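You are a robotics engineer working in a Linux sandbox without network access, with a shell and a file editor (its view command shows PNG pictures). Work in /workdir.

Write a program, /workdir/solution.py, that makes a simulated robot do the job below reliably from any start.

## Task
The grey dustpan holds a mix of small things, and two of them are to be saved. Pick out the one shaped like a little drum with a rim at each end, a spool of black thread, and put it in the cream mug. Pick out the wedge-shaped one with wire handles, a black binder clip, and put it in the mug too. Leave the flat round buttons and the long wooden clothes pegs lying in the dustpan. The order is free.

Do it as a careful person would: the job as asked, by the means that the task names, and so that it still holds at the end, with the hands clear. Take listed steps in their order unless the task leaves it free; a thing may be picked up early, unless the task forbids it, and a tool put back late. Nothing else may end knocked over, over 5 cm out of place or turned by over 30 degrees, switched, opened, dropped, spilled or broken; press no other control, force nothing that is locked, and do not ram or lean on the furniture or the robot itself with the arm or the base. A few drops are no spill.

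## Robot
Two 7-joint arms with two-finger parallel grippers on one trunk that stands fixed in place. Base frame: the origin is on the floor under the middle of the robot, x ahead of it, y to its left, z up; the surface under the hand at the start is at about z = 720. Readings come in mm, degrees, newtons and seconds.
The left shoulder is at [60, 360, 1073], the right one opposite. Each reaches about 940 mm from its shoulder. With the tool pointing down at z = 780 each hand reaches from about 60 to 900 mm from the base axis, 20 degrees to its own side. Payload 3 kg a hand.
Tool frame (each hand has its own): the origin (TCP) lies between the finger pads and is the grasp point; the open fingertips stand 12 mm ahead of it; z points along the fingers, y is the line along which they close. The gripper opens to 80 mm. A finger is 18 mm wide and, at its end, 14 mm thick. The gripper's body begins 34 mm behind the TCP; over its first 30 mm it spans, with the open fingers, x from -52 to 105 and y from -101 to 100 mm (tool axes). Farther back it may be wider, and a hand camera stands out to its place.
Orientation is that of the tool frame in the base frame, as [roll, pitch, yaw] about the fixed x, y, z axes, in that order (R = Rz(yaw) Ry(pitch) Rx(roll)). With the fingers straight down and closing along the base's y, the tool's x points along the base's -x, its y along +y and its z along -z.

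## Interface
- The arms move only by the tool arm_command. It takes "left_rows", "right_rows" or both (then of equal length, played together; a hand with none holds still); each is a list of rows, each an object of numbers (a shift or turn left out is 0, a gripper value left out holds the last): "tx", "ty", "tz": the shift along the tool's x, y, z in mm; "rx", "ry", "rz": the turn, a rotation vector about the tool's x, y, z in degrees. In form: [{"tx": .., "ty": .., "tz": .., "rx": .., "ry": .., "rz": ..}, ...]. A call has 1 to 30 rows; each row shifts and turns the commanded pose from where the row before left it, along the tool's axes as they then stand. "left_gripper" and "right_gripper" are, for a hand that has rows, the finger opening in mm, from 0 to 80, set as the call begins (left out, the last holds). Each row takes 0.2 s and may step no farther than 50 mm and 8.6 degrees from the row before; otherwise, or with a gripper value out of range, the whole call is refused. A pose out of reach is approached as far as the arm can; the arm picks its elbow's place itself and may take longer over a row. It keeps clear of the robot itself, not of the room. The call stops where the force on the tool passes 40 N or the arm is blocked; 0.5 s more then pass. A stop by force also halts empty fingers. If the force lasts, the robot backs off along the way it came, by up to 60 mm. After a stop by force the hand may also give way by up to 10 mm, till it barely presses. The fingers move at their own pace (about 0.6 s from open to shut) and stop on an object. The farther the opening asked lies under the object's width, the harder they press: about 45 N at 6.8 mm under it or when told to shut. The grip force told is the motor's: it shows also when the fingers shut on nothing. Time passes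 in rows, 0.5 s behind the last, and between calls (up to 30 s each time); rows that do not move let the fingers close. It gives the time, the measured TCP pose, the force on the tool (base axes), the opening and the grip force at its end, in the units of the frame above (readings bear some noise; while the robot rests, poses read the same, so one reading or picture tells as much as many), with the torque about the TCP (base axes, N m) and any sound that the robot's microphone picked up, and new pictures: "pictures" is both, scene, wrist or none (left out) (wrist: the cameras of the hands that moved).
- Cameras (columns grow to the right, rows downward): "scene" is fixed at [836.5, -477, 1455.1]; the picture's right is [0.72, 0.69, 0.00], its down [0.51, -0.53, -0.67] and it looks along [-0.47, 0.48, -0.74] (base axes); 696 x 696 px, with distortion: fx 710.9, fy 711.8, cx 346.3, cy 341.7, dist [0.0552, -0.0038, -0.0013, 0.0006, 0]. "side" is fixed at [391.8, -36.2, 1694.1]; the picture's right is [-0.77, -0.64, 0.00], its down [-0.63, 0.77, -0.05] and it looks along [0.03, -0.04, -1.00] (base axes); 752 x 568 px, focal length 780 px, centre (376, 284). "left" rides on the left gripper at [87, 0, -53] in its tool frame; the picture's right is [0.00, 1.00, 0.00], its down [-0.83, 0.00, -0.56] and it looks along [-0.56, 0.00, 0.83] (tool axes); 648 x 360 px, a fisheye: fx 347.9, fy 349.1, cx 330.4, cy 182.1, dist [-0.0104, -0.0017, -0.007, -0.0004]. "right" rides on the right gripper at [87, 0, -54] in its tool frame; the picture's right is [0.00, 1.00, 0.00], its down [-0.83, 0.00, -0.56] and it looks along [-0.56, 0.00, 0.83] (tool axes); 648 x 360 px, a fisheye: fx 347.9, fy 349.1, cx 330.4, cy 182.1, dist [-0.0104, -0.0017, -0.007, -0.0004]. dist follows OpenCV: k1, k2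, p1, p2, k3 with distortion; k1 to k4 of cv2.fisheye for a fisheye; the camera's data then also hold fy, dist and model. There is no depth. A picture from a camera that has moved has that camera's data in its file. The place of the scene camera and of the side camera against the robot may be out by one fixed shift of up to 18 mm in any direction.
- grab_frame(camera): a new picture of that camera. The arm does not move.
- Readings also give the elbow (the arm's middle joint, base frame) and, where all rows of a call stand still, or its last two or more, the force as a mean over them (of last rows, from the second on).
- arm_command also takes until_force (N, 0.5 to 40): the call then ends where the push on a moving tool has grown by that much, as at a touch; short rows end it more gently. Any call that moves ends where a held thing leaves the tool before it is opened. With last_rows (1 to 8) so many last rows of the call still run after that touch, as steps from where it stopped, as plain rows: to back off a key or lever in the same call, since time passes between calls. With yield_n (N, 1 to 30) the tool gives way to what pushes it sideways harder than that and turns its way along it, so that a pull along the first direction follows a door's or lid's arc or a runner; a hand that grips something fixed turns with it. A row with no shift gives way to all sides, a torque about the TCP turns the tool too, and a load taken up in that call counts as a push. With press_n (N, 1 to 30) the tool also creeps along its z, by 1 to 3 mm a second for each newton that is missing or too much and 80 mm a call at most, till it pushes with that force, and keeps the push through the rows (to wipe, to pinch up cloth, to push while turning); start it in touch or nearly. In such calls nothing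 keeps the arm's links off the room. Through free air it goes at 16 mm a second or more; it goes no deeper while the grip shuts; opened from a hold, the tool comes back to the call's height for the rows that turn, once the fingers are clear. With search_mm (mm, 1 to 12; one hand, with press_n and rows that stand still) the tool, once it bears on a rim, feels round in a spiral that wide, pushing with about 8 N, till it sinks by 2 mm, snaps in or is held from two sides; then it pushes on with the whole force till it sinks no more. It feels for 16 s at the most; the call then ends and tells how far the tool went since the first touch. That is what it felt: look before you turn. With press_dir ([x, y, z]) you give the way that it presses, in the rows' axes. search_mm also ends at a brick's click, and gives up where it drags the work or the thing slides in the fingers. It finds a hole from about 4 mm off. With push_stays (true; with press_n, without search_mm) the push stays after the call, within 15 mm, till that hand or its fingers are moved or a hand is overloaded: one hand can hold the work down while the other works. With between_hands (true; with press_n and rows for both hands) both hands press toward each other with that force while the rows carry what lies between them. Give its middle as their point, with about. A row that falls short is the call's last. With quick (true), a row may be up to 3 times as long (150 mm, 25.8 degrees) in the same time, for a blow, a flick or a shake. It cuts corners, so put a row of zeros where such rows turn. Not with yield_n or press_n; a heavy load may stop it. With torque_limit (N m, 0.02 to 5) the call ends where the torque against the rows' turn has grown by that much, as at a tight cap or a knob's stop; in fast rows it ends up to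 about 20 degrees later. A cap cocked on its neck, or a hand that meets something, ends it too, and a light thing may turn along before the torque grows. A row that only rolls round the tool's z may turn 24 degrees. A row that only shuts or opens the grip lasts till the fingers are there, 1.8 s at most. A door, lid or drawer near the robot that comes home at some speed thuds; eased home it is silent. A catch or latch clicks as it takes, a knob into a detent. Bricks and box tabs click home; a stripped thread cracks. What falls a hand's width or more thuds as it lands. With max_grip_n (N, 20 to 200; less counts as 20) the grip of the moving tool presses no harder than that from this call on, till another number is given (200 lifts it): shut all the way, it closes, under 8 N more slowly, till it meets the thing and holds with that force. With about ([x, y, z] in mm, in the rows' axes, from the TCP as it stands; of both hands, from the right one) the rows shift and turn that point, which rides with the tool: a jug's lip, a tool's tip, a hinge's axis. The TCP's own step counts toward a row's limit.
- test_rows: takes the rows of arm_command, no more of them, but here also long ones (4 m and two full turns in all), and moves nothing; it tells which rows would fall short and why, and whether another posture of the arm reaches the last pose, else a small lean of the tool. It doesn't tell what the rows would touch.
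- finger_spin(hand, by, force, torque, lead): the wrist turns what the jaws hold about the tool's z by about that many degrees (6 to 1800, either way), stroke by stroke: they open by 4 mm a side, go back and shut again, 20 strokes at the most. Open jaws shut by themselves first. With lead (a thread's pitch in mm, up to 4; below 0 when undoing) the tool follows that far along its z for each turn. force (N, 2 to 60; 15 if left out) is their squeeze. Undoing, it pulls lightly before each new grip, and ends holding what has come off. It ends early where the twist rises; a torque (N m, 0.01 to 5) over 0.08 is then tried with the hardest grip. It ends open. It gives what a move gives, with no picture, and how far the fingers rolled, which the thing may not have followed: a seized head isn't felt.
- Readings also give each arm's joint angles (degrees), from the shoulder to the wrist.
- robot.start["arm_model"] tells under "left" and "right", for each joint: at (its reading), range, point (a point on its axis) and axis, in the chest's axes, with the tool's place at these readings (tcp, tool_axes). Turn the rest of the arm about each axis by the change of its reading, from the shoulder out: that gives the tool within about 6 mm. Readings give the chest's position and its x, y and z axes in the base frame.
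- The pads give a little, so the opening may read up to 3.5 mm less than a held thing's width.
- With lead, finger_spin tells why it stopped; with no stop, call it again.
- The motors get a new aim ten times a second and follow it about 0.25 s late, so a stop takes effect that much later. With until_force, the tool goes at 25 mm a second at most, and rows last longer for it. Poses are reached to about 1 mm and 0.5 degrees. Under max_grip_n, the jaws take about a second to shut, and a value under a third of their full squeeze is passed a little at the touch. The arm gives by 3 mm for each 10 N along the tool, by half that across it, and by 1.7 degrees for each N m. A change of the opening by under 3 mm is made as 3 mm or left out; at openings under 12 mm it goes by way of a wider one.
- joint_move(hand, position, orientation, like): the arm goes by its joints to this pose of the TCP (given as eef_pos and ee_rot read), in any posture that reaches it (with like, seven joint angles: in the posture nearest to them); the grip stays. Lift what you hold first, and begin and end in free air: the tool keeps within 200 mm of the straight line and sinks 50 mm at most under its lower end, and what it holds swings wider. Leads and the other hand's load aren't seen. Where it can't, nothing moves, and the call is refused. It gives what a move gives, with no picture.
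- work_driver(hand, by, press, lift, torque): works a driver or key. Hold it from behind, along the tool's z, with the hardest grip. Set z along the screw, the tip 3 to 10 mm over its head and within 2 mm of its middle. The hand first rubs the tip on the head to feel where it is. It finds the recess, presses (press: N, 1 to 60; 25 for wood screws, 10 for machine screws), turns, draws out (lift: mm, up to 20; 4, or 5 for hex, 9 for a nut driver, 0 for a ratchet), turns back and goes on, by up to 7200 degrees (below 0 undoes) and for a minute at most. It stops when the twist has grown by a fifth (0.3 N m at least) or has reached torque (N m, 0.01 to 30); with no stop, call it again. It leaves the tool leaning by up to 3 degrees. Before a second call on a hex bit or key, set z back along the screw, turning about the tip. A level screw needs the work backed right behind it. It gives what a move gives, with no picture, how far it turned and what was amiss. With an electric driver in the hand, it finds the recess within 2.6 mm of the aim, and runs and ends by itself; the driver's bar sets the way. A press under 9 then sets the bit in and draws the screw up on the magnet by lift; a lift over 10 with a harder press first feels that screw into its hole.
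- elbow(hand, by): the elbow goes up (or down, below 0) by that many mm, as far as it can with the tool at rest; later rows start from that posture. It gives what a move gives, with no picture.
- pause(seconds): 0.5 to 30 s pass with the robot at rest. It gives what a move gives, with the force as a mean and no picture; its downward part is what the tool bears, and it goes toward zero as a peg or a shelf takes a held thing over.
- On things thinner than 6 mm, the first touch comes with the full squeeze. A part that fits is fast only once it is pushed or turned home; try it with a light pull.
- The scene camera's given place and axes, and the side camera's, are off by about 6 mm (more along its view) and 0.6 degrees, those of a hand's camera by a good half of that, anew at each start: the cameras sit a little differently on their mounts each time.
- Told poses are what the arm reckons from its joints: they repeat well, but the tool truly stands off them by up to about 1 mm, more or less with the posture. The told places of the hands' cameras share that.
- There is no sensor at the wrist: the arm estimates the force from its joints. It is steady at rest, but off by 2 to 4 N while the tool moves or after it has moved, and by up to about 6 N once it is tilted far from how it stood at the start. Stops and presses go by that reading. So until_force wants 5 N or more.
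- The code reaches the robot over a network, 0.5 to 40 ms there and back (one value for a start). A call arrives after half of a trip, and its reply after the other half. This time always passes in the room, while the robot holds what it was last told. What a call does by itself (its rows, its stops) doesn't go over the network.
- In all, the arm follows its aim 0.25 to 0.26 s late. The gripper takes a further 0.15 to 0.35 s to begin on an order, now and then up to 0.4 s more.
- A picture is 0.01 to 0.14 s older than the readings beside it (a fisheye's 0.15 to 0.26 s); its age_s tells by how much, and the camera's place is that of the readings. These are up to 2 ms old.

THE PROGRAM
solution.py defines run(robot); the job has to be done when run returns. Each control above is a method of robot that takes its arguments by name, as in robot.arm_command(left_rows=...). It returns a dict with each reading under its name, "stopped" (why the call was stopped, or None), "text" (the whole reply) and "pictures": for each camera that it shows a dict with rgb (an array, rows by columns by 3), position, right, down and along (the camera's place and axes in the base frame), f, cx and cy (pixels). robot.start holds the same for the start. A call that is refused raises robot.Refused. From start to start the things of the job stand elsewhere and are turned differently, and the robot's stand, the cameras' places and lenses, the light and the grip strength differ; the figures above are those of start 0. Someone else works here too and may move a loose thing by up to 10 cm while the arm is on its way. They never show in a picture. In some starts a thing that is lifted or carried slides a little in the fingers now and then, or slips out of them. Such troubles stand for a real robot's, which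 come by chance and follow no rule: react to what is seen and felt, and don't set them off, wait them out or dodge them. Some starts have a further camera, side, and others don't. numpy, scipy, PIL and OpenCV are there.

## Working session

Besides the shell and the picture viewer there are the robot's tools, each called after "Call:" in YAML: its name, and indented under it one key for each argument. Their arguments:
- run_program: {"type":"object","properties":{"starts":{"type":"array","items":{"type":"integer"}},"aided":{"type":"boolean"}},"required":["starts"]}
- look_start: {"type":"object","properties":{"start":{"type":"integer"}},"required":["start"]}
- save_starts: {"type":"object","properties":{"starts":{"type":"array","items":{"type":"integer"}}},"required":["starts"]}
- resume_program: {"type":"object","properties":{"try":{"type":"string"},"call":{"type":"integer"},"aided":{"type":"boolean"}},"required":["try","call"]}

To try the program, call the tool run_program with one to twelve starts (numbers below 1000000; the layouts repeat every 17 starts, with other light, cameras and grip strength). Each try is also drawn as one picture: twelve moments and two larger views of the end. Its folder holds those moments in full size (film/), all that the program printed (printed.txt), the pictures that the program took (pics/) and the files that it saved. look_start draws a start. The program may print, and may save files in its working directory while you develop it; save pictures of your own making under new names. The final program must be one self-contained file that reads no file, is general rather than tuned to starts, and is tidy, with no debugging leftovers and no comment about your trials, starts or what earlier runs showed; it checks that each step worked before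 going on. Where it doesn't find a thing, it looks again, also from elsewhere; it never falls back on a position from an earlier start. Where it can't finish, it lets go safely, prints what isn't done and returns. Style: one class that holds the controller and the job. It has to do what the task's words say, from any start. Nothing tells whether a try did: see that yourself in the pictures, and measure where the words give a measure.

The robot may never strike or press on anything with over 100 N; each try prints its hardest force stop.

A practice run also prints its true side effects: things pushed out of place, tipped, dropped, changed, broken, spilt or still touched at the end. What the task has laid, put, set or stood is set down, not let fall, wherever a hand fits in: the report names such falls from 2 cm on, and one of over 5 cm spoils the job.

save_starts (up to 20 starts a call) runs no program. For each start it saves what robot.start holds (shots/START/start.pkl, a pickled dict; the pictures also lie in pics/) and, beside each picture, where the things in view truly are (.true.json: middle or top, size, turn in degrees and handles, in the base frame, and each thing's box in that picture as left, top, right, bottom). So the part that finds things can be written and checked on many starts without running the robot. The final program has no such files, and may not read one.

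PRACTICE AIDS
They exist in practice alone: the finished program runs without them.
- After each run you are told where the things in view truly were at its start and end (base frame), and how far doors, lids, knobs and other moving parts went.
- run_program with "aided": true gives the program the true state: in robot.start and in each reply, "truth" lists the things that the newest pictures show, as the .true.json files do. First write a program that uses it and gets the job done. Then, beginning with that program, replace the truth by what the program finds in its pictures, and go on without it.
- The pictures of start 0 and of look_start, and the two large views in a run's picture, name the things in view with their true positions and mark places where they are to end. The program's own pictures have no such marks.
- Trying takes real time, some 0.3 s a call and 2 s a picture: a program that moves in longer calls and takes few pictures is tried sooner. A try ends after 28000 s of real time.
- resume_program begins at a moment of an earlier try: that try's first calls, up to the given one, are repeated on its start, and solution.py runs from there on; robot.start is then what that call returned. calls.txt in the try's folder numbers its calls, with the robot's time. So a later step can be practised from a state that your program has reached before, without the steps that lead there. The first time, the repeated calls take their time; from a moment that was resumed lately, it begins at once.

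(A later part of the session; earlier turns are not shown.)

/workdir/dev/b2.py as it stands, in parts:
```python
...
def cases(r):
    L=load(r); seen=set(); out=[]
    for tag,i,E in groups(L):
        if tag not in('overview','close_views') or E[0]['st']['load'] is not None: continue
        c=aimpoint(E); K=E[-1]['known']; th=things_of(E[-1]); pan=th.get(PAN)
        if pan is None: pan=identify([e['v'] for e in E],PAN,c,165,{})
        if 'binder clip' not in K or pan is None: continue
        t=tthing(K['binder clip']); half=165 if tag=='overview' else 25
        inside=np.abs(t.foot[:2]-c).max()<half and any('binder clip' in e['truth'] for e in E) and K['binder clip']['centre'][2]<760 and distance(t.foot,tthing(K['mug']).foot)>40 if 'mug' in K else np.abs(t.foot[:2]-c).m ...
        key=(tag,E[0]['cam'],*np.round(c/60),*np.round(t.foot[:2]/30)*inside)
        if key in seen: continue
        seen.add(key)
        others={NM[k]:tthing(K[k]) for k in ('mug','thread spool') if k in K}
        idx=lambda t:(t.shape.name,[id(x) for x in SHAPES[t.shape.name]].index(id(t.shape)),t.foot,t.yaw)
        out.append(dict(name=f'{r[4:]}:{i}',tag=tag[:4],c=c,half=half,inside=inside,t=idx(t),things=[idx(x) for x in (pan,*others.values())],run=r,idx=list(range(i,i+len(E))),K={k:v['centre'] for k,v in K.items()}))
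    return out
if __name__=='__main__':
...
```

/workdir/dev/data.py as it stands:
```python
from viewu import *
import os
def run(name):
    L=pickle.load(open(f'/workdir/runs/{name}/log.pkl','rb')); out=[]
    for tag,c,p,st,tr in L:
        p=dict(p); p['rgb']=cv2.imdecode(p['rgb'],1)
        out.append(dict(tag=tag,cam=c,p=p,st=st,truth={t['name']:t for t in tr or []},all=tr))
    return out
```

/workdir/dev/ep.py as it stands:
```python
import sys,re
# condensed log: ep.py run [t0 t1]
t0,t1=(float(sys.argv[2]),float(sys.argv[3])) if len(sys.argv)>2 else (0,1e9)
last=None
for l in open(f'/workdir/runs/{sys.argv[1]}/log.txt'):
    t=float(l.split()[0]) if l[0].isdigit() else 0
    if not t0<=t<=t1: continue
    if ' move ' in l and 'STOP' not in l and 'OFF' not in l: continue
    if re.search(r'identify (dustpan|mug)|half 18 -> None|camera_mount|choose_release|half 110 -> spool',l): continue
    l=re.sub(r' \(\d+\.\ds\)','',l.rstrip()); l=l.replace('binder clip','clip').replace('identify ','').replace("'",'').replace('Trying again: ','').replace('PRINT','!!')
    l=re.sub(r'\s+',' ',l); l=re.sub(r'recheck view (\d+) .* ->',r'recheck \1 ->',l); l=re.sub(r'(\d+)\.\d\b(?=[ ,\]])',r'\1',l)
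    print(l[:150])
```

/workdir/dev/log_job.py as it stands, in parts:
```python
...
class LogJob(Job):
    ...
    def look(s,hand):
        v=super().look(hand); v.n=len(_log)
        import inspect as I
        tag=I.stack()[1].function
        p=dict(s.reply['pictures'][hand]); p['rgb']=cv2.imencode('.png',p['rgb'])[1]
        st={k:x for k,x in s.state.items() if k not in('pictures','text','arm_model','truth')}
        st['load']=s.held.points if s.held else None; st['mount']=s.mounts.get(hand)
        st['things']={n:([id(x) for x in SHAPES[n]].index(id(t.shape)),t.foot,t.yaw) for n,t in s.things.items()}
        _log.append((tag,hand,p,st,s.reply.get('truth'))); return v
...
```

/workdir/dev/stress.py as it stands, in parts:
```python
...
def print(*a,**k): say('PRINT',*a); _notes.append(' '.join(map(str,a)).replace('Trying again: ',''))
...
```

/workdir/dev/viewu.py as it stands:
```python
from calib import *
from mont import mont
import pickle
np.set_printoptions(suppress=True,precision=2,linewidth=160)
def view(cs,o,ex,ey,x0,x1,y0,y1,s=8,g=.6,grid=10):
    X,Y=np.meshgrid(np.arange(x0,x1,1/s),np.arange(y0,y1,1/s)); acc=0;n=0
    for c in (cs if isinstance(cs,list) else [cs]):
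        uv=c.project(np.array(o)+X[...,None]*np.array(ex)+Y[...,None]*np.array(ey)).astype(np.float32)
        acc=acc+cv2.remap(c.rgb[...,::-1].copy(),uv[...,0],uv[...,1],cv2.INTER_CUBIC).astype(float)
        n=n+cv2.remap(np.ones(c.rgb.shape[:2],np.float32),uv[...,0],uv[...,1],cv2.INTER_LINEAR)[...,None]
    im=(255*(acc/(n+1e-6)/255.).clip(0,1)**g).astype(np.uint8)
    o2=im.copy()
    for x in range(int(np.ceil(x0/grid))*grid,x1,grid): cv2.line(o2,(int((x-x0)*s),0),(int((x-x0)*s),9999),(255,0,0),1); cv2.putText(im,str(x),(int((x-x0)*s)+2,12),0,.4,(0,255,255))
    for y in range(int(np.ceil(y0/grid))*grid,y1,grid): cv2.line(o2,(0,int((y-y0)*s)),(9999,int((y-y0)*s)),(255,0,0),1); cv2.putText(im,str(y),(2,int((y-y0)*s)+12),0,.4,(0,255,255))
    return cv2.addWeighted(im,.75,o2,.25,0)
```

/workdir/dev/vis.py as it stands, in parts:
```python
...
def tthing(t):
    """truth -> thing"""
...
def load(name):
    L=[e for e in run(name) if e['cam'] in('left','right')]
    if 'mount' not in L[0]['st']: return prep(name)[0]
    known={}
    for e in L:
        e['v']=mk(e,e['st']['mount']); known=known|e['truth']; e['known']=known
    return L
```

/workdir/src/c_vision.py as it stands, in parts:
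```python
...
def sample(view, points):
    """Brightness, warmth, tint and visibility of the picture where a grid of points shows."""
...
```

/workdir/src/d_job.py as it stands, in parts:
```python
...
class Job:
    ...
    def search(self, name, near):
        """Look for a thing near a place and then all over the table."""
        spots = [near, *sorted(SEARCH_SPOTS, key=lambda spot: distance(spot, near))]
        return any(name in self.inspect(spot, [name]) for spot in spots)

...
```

View /workdir/dev/m.png

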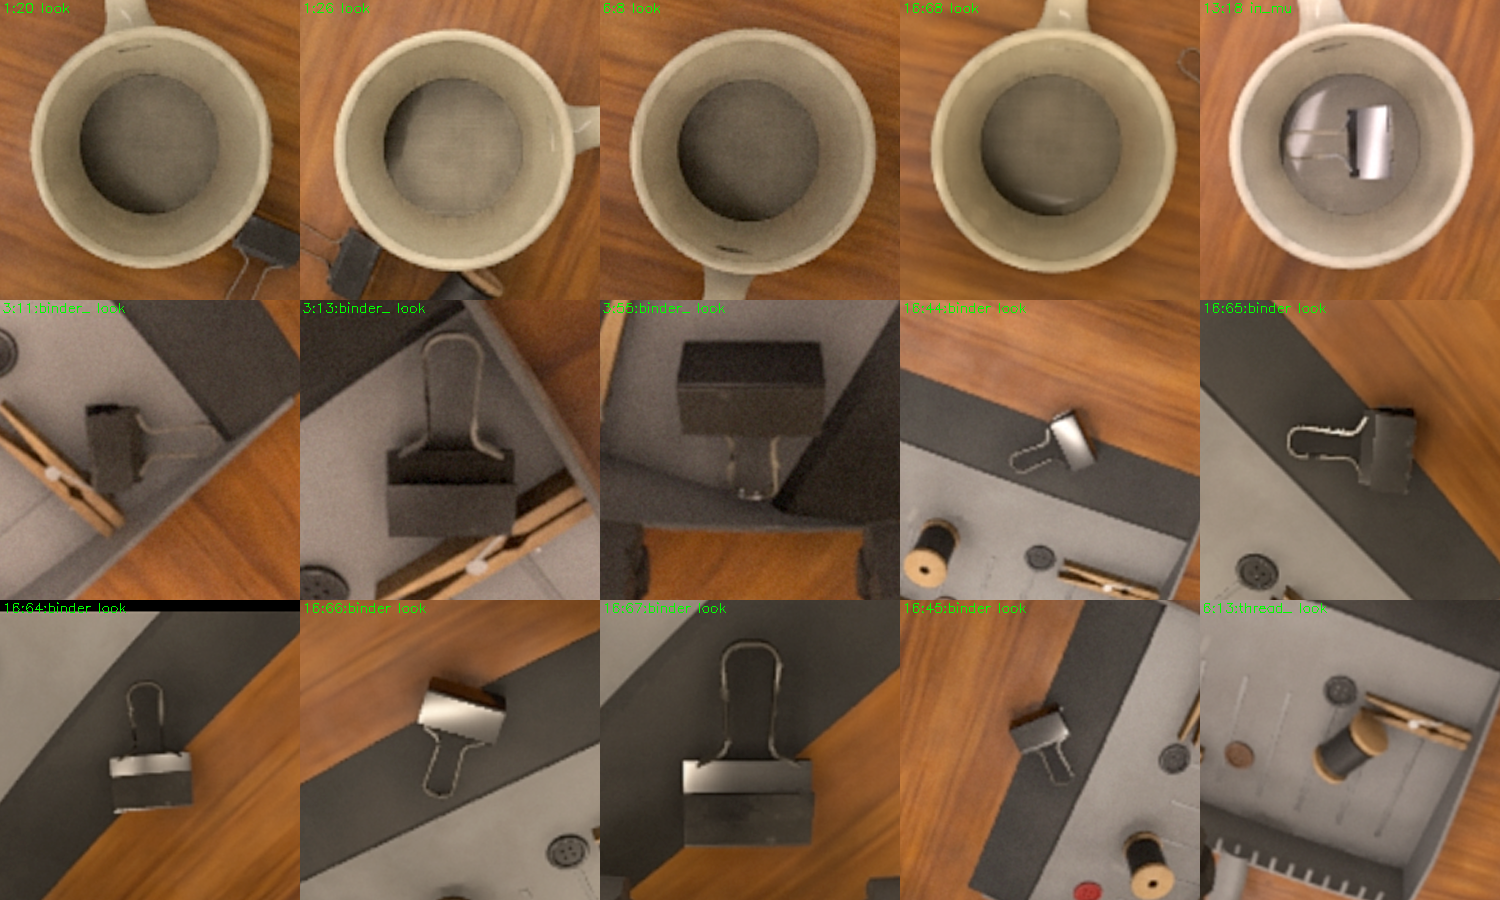

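```bash
cd /workdir/dev && sed -i "s/out.append(dict(tag=tag,/out.append(dict(tag=tag if tag!='look' else None,/" data.py && python3 - <<'P'
s=open('data.py').read()
s=s.replace("    return out","""    if any(e['tag'] is None for e in out):
        import re
        for l in open(f'/workdir/runs/{name}/log.txt'):
            m=re.search(r'views \\[([\\d, ]+)\\]',l)
            if m:
                I=[int(x) for x in m[1].split(',')]
                for i in I: out[i]['tag']=out[i]['tag'] or {1:'deliver',2:'overview',3:'close_views'}[len(I)]
            m=re.search(r'mug_content view (\\d+)',l)
            if m: out[int(m[1])]['tag']='in_mug'
            m=re.search(r'recheck view (\\d+) (\\w+)',l)
            if m: out[int(m[1])]['tag']='deliver' if m[2][:3]=='mug' else 'approach'
        for e in out: e['tag']=e['tag'] or 'other'
    return out""")
open('data.py','w').write(s)
s=open('log_job.py').read().replace("tag=I.stack()[1].function","tag=[f.function for f in I.stack() if f.function!='look'][0]"); open('log_job.py','w').write(s)
P
cat > t14.py <<'P'
from vis import *
L=load('011_start3'); pan=tthing(L[1]['known']['dustpan']); print(pan.foot,pan.yaw)
out=[]
for i,e in enumerate(L[:130]):
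    v=e['v']; xs=np.arange(-125,-45,.25); 
    for y0 in (-30,45):
        P=pan.foot+np.stack(np.broadcast_arrays(xs[None,:],y0+np.arange(-8,9,2)[:,None],3.5),-1)
        b,w,_,seen=sample(v,P)
        if not seen.all() or np.linalg.norm(v.eye-P[4,160])>300: continue
        d=np.gradient(cv2.GaussianBlur(b.mean(0)[None],(0,0),3)[0]); k=170+d[170:].argmax(); dw=np.gradient(cv2.GaussianBlur(w.mean(0)[None],(0,0),3)[0]); k2=dw[:150].argmin()
        ex=v.eye[0]-pan.foot[0]; h=v.eye[2]-723.5
        out.append(((xs[k]-ex)/h,xs[k],(xs[k2]-ex)/h,xs[k2]))
out=np.array(sorted(out)); print(out[::max(1,len(out)//22)].round(2).tolist())
P
OMP_NUM_THREADS=1 python3 t14.py; OMP_NUM_THREADS=1 python3 b2.py 011_start16 011_start1 011_start3 011_start5 011_start6 011_start8 009_start13
```

```text
[595. 150. 720.] -360.0
[[-0.71, -67.5, -0.9, -108.5], [-0.54, -68.75, -0.73, -111.0], [-0.48, -66.0, -0.86, -108.25], [-0.47, -67.25, -0.86, -109.75], [-0.42, -63.0, -0.62, -105.5], [-0.41, -62.75, -0.62, -105.25], [-0.4, -63.5, -0.6, -106.0], [-0.38, -63.75, -0.59, -106.5], [-0.36, -64.25, -0.56, -106.75], [-0.36, -65.25, -0.56, -108.0], [-0.35, -65.0, -0.56, -107.75], [-0.19, -64.5, -0.54, -108.25], [0.01, -64.75, -0.39, -109.5], [0.16, -66.75, -0.06, -112.0], [0.16, -66.25, -0.05, -111.25], [0.16, -67.0, -0.05, -112.0], [0.16, -66.25, -0.05, -111.25], [0.18, -66.25, -0.04, -111.5], [0.18, -67.0, -0.03, -112.0], [0.19, -67.0, -0.02, -112.0], [0.22, -69.5, 0.01, -114.5], [0.22, -67.25, 0.01, -112.75], [0.22, -66.75, 0.01, -112.0], [0.22, -67.0, 0.01, -112.0], [0.22, -68.5, 0.01, -113.75], [0.23, -67.25, 0.01, -112.5], [0.27, -66.75, 0.05, -112.25], [0.28, -65.25, -0.09, -110.75], [0.32, -66.25, 0.11, -112.5], [0.43, -65.25, 0.06, -111.5], [0.6, -66.5, 0.19, -113.25], [0.87, -63.5, 0.64, -111.5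]]
011_start16 34 24
011_start1 11 8
011_start3 30 15
011_start5 41 17
011_start6 23 4
011_start8 23 10
009_start13 6 4
```

```bash
cd /workdir/dev && python3 ep.py 011_start8 60 260 | grep -vE "grip 50|half 165 -> None" | cut -c1-125 | head -24; echo ...; python3 ep.py 011_start8 1340 1700 | grep -vE "grip 50|half 165 -> None|no room|choose_drag None" | cut -c1-125 | tail -22; echo; python3 ep.py 011_start6 110 480 | grep -vE "grip 50|half 165 -> None|TRUTH|hand: left" | cut -c1-125
```

```text
69 clip views [8, 9] half 165 -> clip0 [631 165. 723] yaw 1 score 0.57
69 TRUTH clip [617, 165, 732] yaw 90 tilt 0 [723, 740]
88 right move [631 165. 885. ] 123 0 err 3 0 gap 79 F [0, 0, 1] OFF
95 clip views [10, 11, 12] half 25 -> clip0 [632 165 723] yaw 1 score 0.50
95 GRASP {hand: right, tcp: [606, 164, 737], yaw: 1, pitch: 0, width: 13, opening: 27, cost: 6.6}
104 recheck 13 -> clip0 [631 165 723] yaw 1 score 0.58
109 grip 0 13 30.2
118 DROP clip 1 wall [617. 76. 795.] 0
134 clip views [14, 15] half 165 -> clip0 [616 97 723] yaw 93 score 0.59
134 TRUTH clip [618, 82, 732] yaw -178 tilt 2 [723, 741]
158 clip views [16, 17, 18] half 25 -> clip0 [617 97 723] yaw 93 score 0.67
158 choose_drag None
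158 choose_drag None
158 !! there is no room for the fingers at the clip.
171 clip views [19, 20] half 165 -> clip0 [616 97 723] yaw 93 score 0.63
171 TRUTH clip [618, 82, 732] yaw -178 tilt 2 [723, 741]
197 clip views [21, 22, 23] half 25 -> clip0 [617 97 723] yaw 93 score 0.67
197 choose_drag None
197 choose_drag None
197 !! there is no room for the fingers at the clip.
210 clip views [24, 25] half 165 -> clip0 [616 97 723] yaw 93 score 0.63
210 TRUTH clip [618, 82, 732] yaw -178 tilt 2 [723, 741]
237 clip views [26, 27, 28] half 25 -> clip0 [617 97 723] yaw 93 score 0.67
237 choose_drag None
...
1379 grip 0 16 31.1
1385 DROP spool 1 pan [578. 149. 885.] 0
1399 spool views [178, 179] half 165 -> spool1 [568 192 723] yaw 143 score 0.67
1399 TRUTH spool [570, 194, 738] yaw -127 tilt 90 [718, 757]
1417 spool views [180, 181, 182] half 25 -> spool1 [569 193 723] yaw 144 score 0.67
1417 choose_drag {hand: right, tcp: [569, 193, 763], yaw: 144, pitch: 0, cost: 2, shift: [-24, -20, 0]}
1417 choose_drag {hand: left, tcp: [569, 193, 763], yaw: -170, pitch: 0, cost: 1, shift: [-24, -20, 0]}
1429 recheck 183 -> spool1 [570. 193 723] yaw 144 score 0.68
1432 right move [569 193 758] None 0 err 1 0 gap 0 F [0, 2, 1] STOP
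1449 spool views [184, 185] half 165 -> spool1 [551. 181 723] yaw 144 score 0.68
1449 TRUTH spool [552, 183, 738] yaw 54 tilt 90 [718, 758]
1467 spool views [186, 187, 188] half 25 -> spool1 [551 182 723] yaw 145 score 0.69
1467 GRASP {hand: right, tcp: [551, 182, 738], yaw: 54, pitch: 0, width: 43, opening: 51, cost: 8.7}
1476 recheck 189 -> spool1 [551 182 723] yaw 144 score 0.68
1482 grip 0 43 31.1
1489 DROP spool 2 corner [613. 11. 815.] 0
1655 recheck 216 -> mug0 [ 593 -240. 720. ] yaw 284 score 0.64
1655 mug_content view 216 {spool: 0, clip: 36}
1659 recheck 217 -> mug0 [ 594. -241. 720.] yaw 285 score 0.65
1659 mug_content view 217 {spool: 0, clip: 24}
1664 !! Not done: the clip has not been seen in the mug.
1664 !! Not done: the spool has not been seen in the mug.

121 spool views [13, 14] half 165 -> spool1 [558. 146 723] yaw 156 score 0.58
139 spool views [15, 16, 17] half 25 -> spool1 [558 147 723] yaw 153 score 0.55
139 GRASP {hand: right, tcp: [558, 147, 738], yaw: 152, pitch: 0, width: 24, opening: 38, cost: 0.8}
150 recheck 18 -> spool1 [558 146 723] yaw 156 score 0.47
156 grip 0 16 28.9
164 DROP spool 2 corner [616. 1. 815.] 0
180 spool views [19, 20] half 165 -> spool1 [624 73. 723] yaw 125 score 0.61
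197 spool views [21, 22, 23] half 25 -> spool1 [625 72 723] yaw 124 score 0.52
197 choose_drag {hand: right, tcp: [618, 74, 763], yaw: 169, pitch: 0, cost: 9, shift: [-36, 30, 0]}
209 recheck 24 -> None 0.27
209 !! the spool seems to have moved.
224 spool views [25, 26] half 165 -> spool1 [624 72 723] yaw 124 score 0.56
242 spool views [27, 28, 29] half 25 -> spool1 [625 72 723] yaw 124 score 0.53
242 choose_drag {hand: right, tcp: [619, 73, 763], yaw: 169, pitch: 0, cost: 9, shift: [-36, 30, 0]}
254 recheck 30 -> KEPT 0.28
257 right move [619. 73 758] None 0 err 5 0 gap 0 F [0, 0, 0] STOP
261 right move [583 105 763] None 0 err 6 0 gap 0 F [-0, 0, 1] OFF
275 spool views [31, 32] half 165 -> spool1 [589. 74 723] yaw 52 score 0.64
293 spool views [33, 34, 35] half 25 -> spool1 [590 73 723] yaw 51 score 0.61
293 GRASP {hand: right, tcp: [590, 73, 740], yaw: 141, pitch: -12, width: 43, opening: 57, cost: 8.1}
305 recheck 36 -> spool1 [590 74 723] yaw 51 score 0.69
310 grip 0 43 29.4
318 DROP spool 3 wall [607. 200. 815.] 0
333 spool views [37, 38] half 165 -> spool1 [606 200 723] yaw 7 score 0.65
346 spool views [39, 40, 41] half 25 -> spool1 [606 200 723] yaw 8 score 0.60
346 choose_drag {hand: right, tcp: [599, 199, 763], yaw: 98, pitch: 0, cost: 5, shift: [-8, -47, 0]}
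356 recheck 42 -> None 0.32
356 !! the spool seems to have moved.
366 spool views [43, 44] half 165 -> spool1 [606. 200 723] yaw 7 score 0.66
379 spool views [45, 46, 47] half 25 -> spool1 [606 201. 723] yaw 9 score 0.60
379 choose_drag {hand: right, tcp: [599, 199, 763], yaw: 98, pitch: 0, cost: 5, shift: [-8, -47, 0]}
390 recheck 48 -> KEPT 0.34
393 !! the top of the spool wasnt felt.
403 spool views [49, 50] half 165 -> spool1 [606. 201 723] yaw 7 score 0.64
416 spool views [51, 52, 53] half 25 -> spool1 [606 201 723] yaw 9 score 0.59
416 choose_drag {hand: right, tcp: [602, 195, 763], yaw: 8, pitch: 0, cost: 5, shift: [-8, -47, 0]}
424 recheck 54 -> spool1 [606 200 723] yaw 9 score 0.56
427 !! the top of the spool wasnt felt.
435 spool views [55, 56] half 165 -> spool1 [606 201 723] yaw 7 score 0.64
448 spool views [57, 58, 59] half 25 -> spool1 [606 201 723] yaw 9 score 0.59
448 choose_drag {hand: right, tcp: [602, 195, 763], yaw: 53, pitch: 0, cost: 5, shift: [-8, -47, 0]}
454 recheck 60 -> spool1 [607. 201. 723] yaw 9 score 0.58
457 left move [602 195 758] None 0 err 4 0 gap 0 F [-1, 0, 1] STOP
461 left move [595 147 763] None 0 err 9 0 gap 0 F [-0, 0, 0] OFF
469 spool views [61, 62] half 165 -> spool1 [606 200 723] yaw 8 score 0.64
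```

```bash
cd /workdir && ls -la . src dev | head -80 && cat src/a_head.py src/b_shapes.py
```

```text
.:
total 92
drwxr-xr-x 10 agent agent  4096 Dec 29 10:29 .
drwxr-xr-x 22 root  root   4096 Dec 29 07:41 ..
drwxr-xr-x  2 agent agent  4096 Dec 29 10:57 __pycache__
drwxr-xr-x  2 agent agent  4096 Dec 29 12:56 dev
drwxr-xr-x  2 agent agent  4096 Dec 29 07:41 pics
drwxr-xr-x 38 agent agent  4096 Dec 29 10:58 runs
drwxr-xr-x 19 agent agent  4096 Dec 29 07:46 shots
-rw-r--r--  1 agent agent 53206 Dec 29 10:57 solution.py
drwxr-xr-x  2 agent agent  4096 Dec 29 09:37 src
drwxr-xr-x  2 agent agent  4096 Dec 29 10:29 src_v1
drwxr-xr-x  3 agent agent  4096 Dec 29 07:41 start0

dev:
total 14460
drwxr-xr-x  2 agent agent    4096 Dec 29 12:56 .
drwxr-xr-x 10 agent agent    4096 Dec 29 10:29 ..
-rw-r--r--  1 agent agent    1119 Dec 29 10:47 a.txt
-rw-r--r--  1 agent agent    1119 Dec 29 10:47 b.txt
-rw-r--r--  1 agent agent    1706 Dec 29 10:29 b2.py
-rw-r--r--  1 agent agent   66707 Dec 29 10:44 b3.pkl
-rw-r--r--  1 agent agent    2107 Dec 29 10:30 b3.py
-rw-r--r--  1 agent agent    2939 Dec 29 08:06 base.py
-rw-r--r--  1 agent agent    2174 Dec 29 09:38 bench.py
-rwxr-xr-x  1 agent agent     326 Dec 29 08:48 build.sh
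-rw-r--r--  1 agent agent    2672 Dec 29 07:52 calib.py
-rw-r--r--  1 agent agent    1959 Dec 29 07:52 cam.py
-rw-r--r--  1 agent agent  217781 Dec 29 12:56 cases.pkl
-rw-r--r--  1 agent agent     917 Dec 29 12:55 crop.py
-rw-r--r--  1 agent agent     971 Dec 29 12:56 data.py
-rw-r--r--  1 agent agent    1384 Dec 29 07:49 e1.py
-rw-r--r--  1 agent agent    1480 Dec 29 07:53 e2.py
-rw-r--r--  1 agent agent    1675 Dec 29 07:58 e3.py
-rw-r--r--  1 agent agent    4634 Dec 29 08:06 e4.py
-rw-r--r--  1 agent agent    2130 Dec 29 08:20 e5.py
-rw-r--r--  1 agent agent     781 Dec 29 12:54 ep.py
-rw-r--r--  1 agent agent   25615 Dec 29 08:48 h1.png
-rw-r--r--  1 agent agent   25117 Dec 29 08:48 h4.png
-rw-r--r--  1 agent agent   26576 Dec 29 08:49 h6.png
-rw-r--r--  1 agent agent    3278 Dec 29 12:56 log_job.py
-rw-r--r--  1 agent agent 1706798 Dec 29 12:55 m.png
-rw-r--r--  1 agent agent 3609895 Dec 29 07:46 m_scene0.png
-rw-r--r--  1 agent agent 3156188 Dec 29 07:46 m_scene1.png
-rw-r--r--  1 agent agent 2979374 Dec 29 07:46 m_side0.png
-rw-r--r--  1 agent agent 2739390 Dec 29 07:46 m_side1.png
-rw-r--r--  1 agent agent     786 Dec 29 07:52 mont.py
-rw-r--r--  1 agent agent     434 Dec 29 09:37 show.py
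-rw-r--r--  1 agent agent    1814 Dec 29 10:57 smoke.py
-rw-r--r--  1 agent agent   50670 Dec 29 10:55 sol_009.py
-rw-r--r--  1 agent agent    2504 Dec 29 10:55 stress.py
-rw-r--r--  1 agent agent     598 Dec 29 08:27 t1.py
-rw-r--r--  1 agent agent     835 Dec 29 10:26 t10.py
-rw-r--r--  1 agent agent    1034 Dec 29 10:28 t11.py
-rw-r--r--  1 agent agent     982 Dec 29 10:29 t12.py
-rw-r--r--  1 agent agent     728 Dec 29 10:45 t13.py
-rw-r--r--  1 agent agent     776 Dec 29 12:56 t14.py
-rw-r--r--  1 agent agent     935 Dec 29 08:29 t2.py
-rw-r--r--  1 agent agent     316 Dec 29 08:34 t3.py
-rw-r--r--  1 agent agent    1374 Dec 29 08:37 t4.py
-rw-r--r--  1 agent agent     793 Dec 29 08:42 t5.py
-rw-r--r--  1 agent agent    1073 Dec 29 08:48 t6.py
-rw-r--r--  1 agent agent     844 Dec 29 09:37 t7.py
-rw-r--r--  1 agent agent    1343 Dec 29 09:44 t8.py
-rw-r--r--  1 agent agent    1377 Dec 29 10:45 t8b.py
-rw-r--r--  1 agent agent     932 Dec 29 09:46 t9.py
-rw-r--r--  1 agent agent     824 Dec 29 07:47 truth.py
-rw-r--r--  1 agent agent    1091 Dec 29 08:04 viewu.py
-rw-r--r--  1 agent agent    2616 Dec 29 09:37 vis.py

src:
total 64
drwxr-xr-x  2 agent agent  4096 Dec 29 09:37 .
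drwxr-xr-x 10 agent agent  4096 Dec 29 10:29 ..
-rw-r--r--  1 agent agent  1601 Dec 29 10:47 a_head.py
-rw-r--r--  1 agent agent  8828 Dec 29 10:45 b_shapes.py
-rw-r--r--  1 agent agent 21191 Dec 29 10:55 c_vision.py
-rw-r--r--  1 agent agent 15833 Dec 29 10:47 d_job.py
"""Take the spool of thread and the binder clip out of the dustpan and put them in the mug.

Things are found by drawing their shapes as a hand camera would see them and matching the
drawings against the pictures. Grasps are chosen against a height map of what stands around.
Lengths are in mm, angles in degrees, forces in N, places in the base frame.
"""
from itertools import product
from types import SimpleNamespace

import cv2
import numpy as np
from scipy.spatial.transform import Rotation

SPOOL, CLIP, MUG, PAN = "spool", "binder clip", "mug", "dustpan"
BLACK, PALE, GREY = range(3)

TABLE_Z = 720.0
MUG_HEIGHT, MUG_OUTER, MUG_INNER, MUG_FLOOR = 95.0, 39.5, 36.0, 7.0
PAN_FLOOR, PAN_WALL, PEG_HEIGHT = 3.5, 48.0, 12.0

SIDE = {"left": 1, "right": -1}
SHOULDER = np.array([60.0, 360.0, 1073.0])
WRIST_BACK, WRIST_ASIDE, ARM_REACH, WRIST_SWING = 207.0, 88.0, 700.0, 145.0
ROW_KEYS = ("tx", "ty", "tz", "rx", "ry", "rz")
CAMERA_PLACE, CAMERA_AIM = np.array([87.0, 0.0, -53.0]), np.array([-0.56, 0.0, 0.83])
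PARK = np.array([430.0, 470.0, 1050.0])
# The dark pad's edge that faces the hand camera, in the tool frame, with the fingers shut.
PAD_OUTLINE = [(9, -0.8, 9.6), (9, 10, 9.6), (9, 10, -6.1), (9, 1.2, -13.1)]

CARRY_Z = TABLE_Z + MUG_HEIGHT + 70
GRIP_FORCE, TOUCH_FORCE = 40, 7
ATTEMPTS = 24
LEAST_AREA = 60
MAP_STEP = 2.0
LEAST_SCORE = {SPOOL: 0.46, CLIP: 0.42, MUG: 0.5, PAN: 0.55}
STILL_THERE = {SPOOL: 0.35, CLIP: 0.32, MUG: 0.45}
SEARCH_REACH = {SPOOL: 55, CLIP: 55, MUG: 85, PAN: 170}
VIEW_HALF = 165
SEARCH_SPOTS = [(x, y) for x in (640, 360, 900) for y in (140, -140, 420, -420)]
# ---------------------------------------------------------------- geometry

def turn(x=0.0, y=0.0, z=0.0):
    """Rotation about the fixed x, y and z axes, in that order."""
    return Rotation.from_euler("xyz", [x, y, z], degrees=True).as_matrix()


def tool_down(yaw, pitch=0.0, roll=0.0):
    """Tool axes with the fingers down and the camera looking toward yaw."""
    return turn(roll, -pitch, yaw) @ np.diag([-1.0, 1.0, -1.0])


def box(xs, ys, zs):
    return np.array(list(product(xs, ys, zs)), float)


def ring(radius, *heights):
    angles = np.linspace(0, 2 * np.pi, 24, endpoint=False)
    return np.array([[radius * np.cos(a), radius * np.sin(a), z] for z in heights for a in angles])


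def grid(centre, half, step):
    """Square grid of (x, y) around a centre; columns run along x and rows along y."""
    ticks = step * np.arange(-round(half / step), round(half / step) + 1)
    return np.stack(np.meshgrid(centre[0] + ticks, centre[1] + ticks), -1)


def at_height(xy, z):
    xy = np.asarray(xy, float)[..., :2]
    return np.concatenate([xy, np.broadcast_to(z, xy.shape[:-1])[..., None]], -1)


def cast(points, eye, z):
    """Where the points show on the level z when seen from eye."""
    return eye[:2] + (points[:, :2] - eye[:2]) * (z - eye[2]) / (points[:, 2:] - eye[2])


def footprint(cells, outlines):
    """The cells of a grid that the convex outlines cover."""
    mask = np.zeros(cells.shape[:2], np.uint8)
    for outline in outlines:
        corners = 16 * (outline[:, :2] - cells[0, 0]) / (cells[1, 1] - cells[0, 0])
        cv2.fillConvexPoly(mask, cv2.convexHull(np.rint(corners).astype(np.int32)), 1, cv2.LINE_8, 4)
    return mask


# ---------------------------------------------------------------- shapes of the things
# A part is (corners of a convex piece, paint, shade). A shape is a thing in one way of resting.

def spool_parts():
    parts = [(ring(12, -17.5, 17.5), BLACK, 30)]
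    for end in (-1, 1):
        parts += [(ring(14, 17.5 * end, 21.5 * end), PALE, 220), (ring(3.2, 21.6 * end), BLACK, 30)]
    return parts


def clip_parts():
    """The origin is in the middle of the body; the wire handles point along -x."""
    parts = [(box([9], [-16, 16], [-7.6, 7.6]), BLACK, 45)]
    wire = [(-10, 12), (-15, 5.5), (-37, 6.3), (-41.5, 3.5), (-42.5, 0)]
    for side in (-1, 1):
        slope = np.vstack([box([9], [-16, 16], [7 * side]), box([-11.5], [-16, 16], [side])])
        end = np.vstack([box([9], [16 * side], [-7, 7]), box([-11.5], [16 * side], [-1, 1])])
        parts += [(box([-6.5, 9], [-16, 16], [7.6 * side]), BLACK, 50),
                  (slope, BLACK, 35), (end, BLACK, 10)]
        parts += [(np.array([[x, y * side, 0] for x, y in pair]), None, 165)
                  for pair in zip(wire, wire[1:])]
    return parts


def mug_parts():
    """The handle points along +x."""
    bow = [box([x - 5, x + 5], [-6, 6], [z - 5, z + 5])
           for x, z in ((42, 78), (58, 78), (69, 67), (71, 52), (66, 38), (55, 28), (42, 26))]
    return [(ring(MUG_OUTER, 0, MUG_HEIGHT), PALE, 230), (ring(MUG_INNER, MUG_HEIGHT), PALE, 170),
            *((np.vstack(pair), PALE, 230) for pair in zip(bow, bow[1:]))]


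def pan_parts():
    """The origin is under the middle of the tray; the handle points along +x."""
    parts = [(box([-62, 106], [-120, 120], [PAN_FLOOR]), GREY, 200),
             (box([-108, -62], [-120, 120], [1.5]), GREY, 30),
             (box([107], [-122, 122], [0, 48]), GREY, 70),
             (np.vstack([box([108], [-11, 11], [44]), box([234], [-11, 11], [56])]), GREY, 200)]
    for y in (-121, 121):
        parts.append((np.array([[-98, y, 2], [55, y, 48], [108, y, 48], [108, y, 0]], float), GREY, 70))
    return parts


def pan_walls():
    """The dustpan's walls and the comb on its back, with some room for error."""
    slope = ((-110, 0), (55, PAN_WALL), (110, PAN_WALL), (110, 0))
    return [box([104, 111], [-124, 124], [0, PAN_WALL]), box([94, 111], [-124, 124], [PAN_WALL]),
            *(np.array([[x, side * y, z] for y in (118, 125) for x, z in slope]) for side in (-1, 1))]


def make_shape(name, parts, axes, yaws, level, pixel, grips=(), ledges=()):
    """Set the parts down on z = 0, turned by axes.

    yaws are the turns worth trying, level is the height of the telling edges and pixel the
    grain of a search. A grip is (x of the grasp point, height of the fingertips, yaws of the
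    hand, width, cost), all against the shape as it rests. Ledges are points, besides the top,
    that a fingertip can press on to slide it.
    """
    parts = [(corners @ axes.T, paint, shade) for corners, paint, shade in parts]
    foot = [0, 0, min(corners[:, 2].min() for corners, _, _ in parts)]
    parts = [(corners - foot, paint, shade) for corners, paint, shade in parts]
    points = np.vstack([corners for corners, _, _ in parts])
    return SimpleNamespace(name=name, parts=parts, points=points, yaws=yaws, level=level, pixel=pixel,
                           grips=grips, ledges=np.array([(0, 0, points[:, 2].max()), *ledges]))


ALONG, ACROSS, ANY = (0, 180), (90, 270), range(0, 360, 15)
SHAPES = {
    SPOOL: [make_shape(SPOOL, spool_parts(), turn(), [0], 36, 1.3,
                       [(0, 21, ANY, 28, 0), (0, 28, ANY, 28, 3)]),
            make_shape(SPOOL, spool_parts(), turn(y=90), range(0, 180, 15), 14, 1.3,
                       [(0, 3, ALONG, 24, 0), (0, 3, ACROSS, 43, 4)])],
    CLIP: [make_shape(CLIP, clip_parts(), turn(y=-7), range(0, 360, 12), 12, 1.3,
                      [(1, 2.5, ALONG, 32, 0), (7, 2.5, ALONG, 32, 2), (-4, 2.5, ALONG, 32, 2),
                       (-26, 1.5, ALONG, 13, 6)], [(-28, 0, 6)]),
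           make_shape(CLIP, clip_parts(), turn(y=90), range(0, 180, 15), 14, 1.3,
                      [(0, 9, ALONG, 32, 0), (0, 28, ALONG, 13, 4)]),
           make_shape(CLIP, clip_parts(), turn(x=90), range(0, 360, 15), 20, 1.3,
                      [(2, 10, ALONG, 15, 0), (2, 18, ALONG, 15, 2)])],
    MUG: [make_shape(MUG, mug_parts(), turn(), range(0, 360, 8), MUG_HEIGHT, 2.0)],
    PAN: [make_shape(PAN, pan_parts(), turn(), range(0, 360, 6), 10, 4.0)],
}


def placed(thing, points):
    """Points given against a thing's shape, in the base frame."""
    return thing.foot + points @ turn(z=thing.yaw).T


def altered(item, **changes):
    return SimpleNamespace(**{**vars(item), **changes})


def distance(a, b):
    return float(np.hypot(a[0] - b[0], a[1] - b[1]))


# ---------------------------------------------------------------- the arms

def finger_points(gap):
    """Points on the outline of both fingers, in the tool frame."""
    levels = [(12, 15, 9), (3, 15, 9), (-6, 15, 9), (-14, 21, 10), (-22, 27.5, 10.5), (-33, 27.5, 10.5)]
    return np.array([[wide * a, side * (gap / 2 + thick * b), z]
                     for z, thick, wide in levels
                     for side, a, b in product((-1, 1), (-1, -0.5, 0, 0.5, 1), (0, 0.33, 0.67, 1))])


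def hand_points(gap):
    """Points on the fingers and on the underside of the gripper's body and camera."""
    across = np.linspace(-101, 101, 35)
    return np.vstack([finger_points(gap), box(np.linspace(-22, 22, 9), across, [-34]),
                      box(np.linspace(-52, 52, 19), across, [-43]),
                      box(np.linspace(57, 105, 9), np.linspace(-35, 35, 13), [-38])])


def shoulder(hand):
    return SHOULDER * [1, SIDE[hand], 1]


def heading(hand, point):
    x, y = np.asarray(point)[:2] - shoulder(hand)[:2]
    return np.degrees(np.arctan2(y, x))


def wrist_yaw(hand, point, yaw):
    """The yaw, give or take full turns, nearest the middle of the wrist's range, and how far off it is."""
    middle = heading(hand, point) - 45 * SIDE[hand]
    off = (yaw - middle + 180) % 360 - 180
    return middle + off, abs(off)


def stretch(hand, tcp, yaw=0.0, pitch=0.0):
    """How far the wrist is from the shoulder with the tool at this pose."""
    fingers = tool_down(yaw, pitch)[:, 2]
    arm = tcp - WRIST_BACK * fingers - shoulder(hand)
    along = arm @ fingers
    return np.hypot(along, np.linalg.norm(arm - along * fingers) - WRIST_ASIDE)


def reaches(hand, tcp, yaw, pitch=0.0):
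    return stretch(hand, tcp, yaw, pitch) < ARM_REACH and wrist_yaw(hand, tcp, yaw)[1] < WRIST_SWING


def drawn_in(hand, tcp, yaw, pitch=0.0):
    """The place, moved toward the shoulder as far as is needed to reach it."""
    inward = turn(z=heading(hand, tcp)) @ [-10, 0, 0]
    for _ in range(50):
        if stretch(hand, tcp, yaw, pitch) < ARM_REACH:
            break
        tcp = tcp + inward
    return tcp


def attitude(hand, tcp, axes):
    """The yaw, pitch and roll of these tool axes, as tool_down takes them."""
    roll, pitch, yaw = Rotation.from_matrix(axes @ tool_down(0)).as_euler("xyz", degrees=True)
    return np.array([wrist_yaw(hand, tcp, yaw)[0], -pitch, roll])
```

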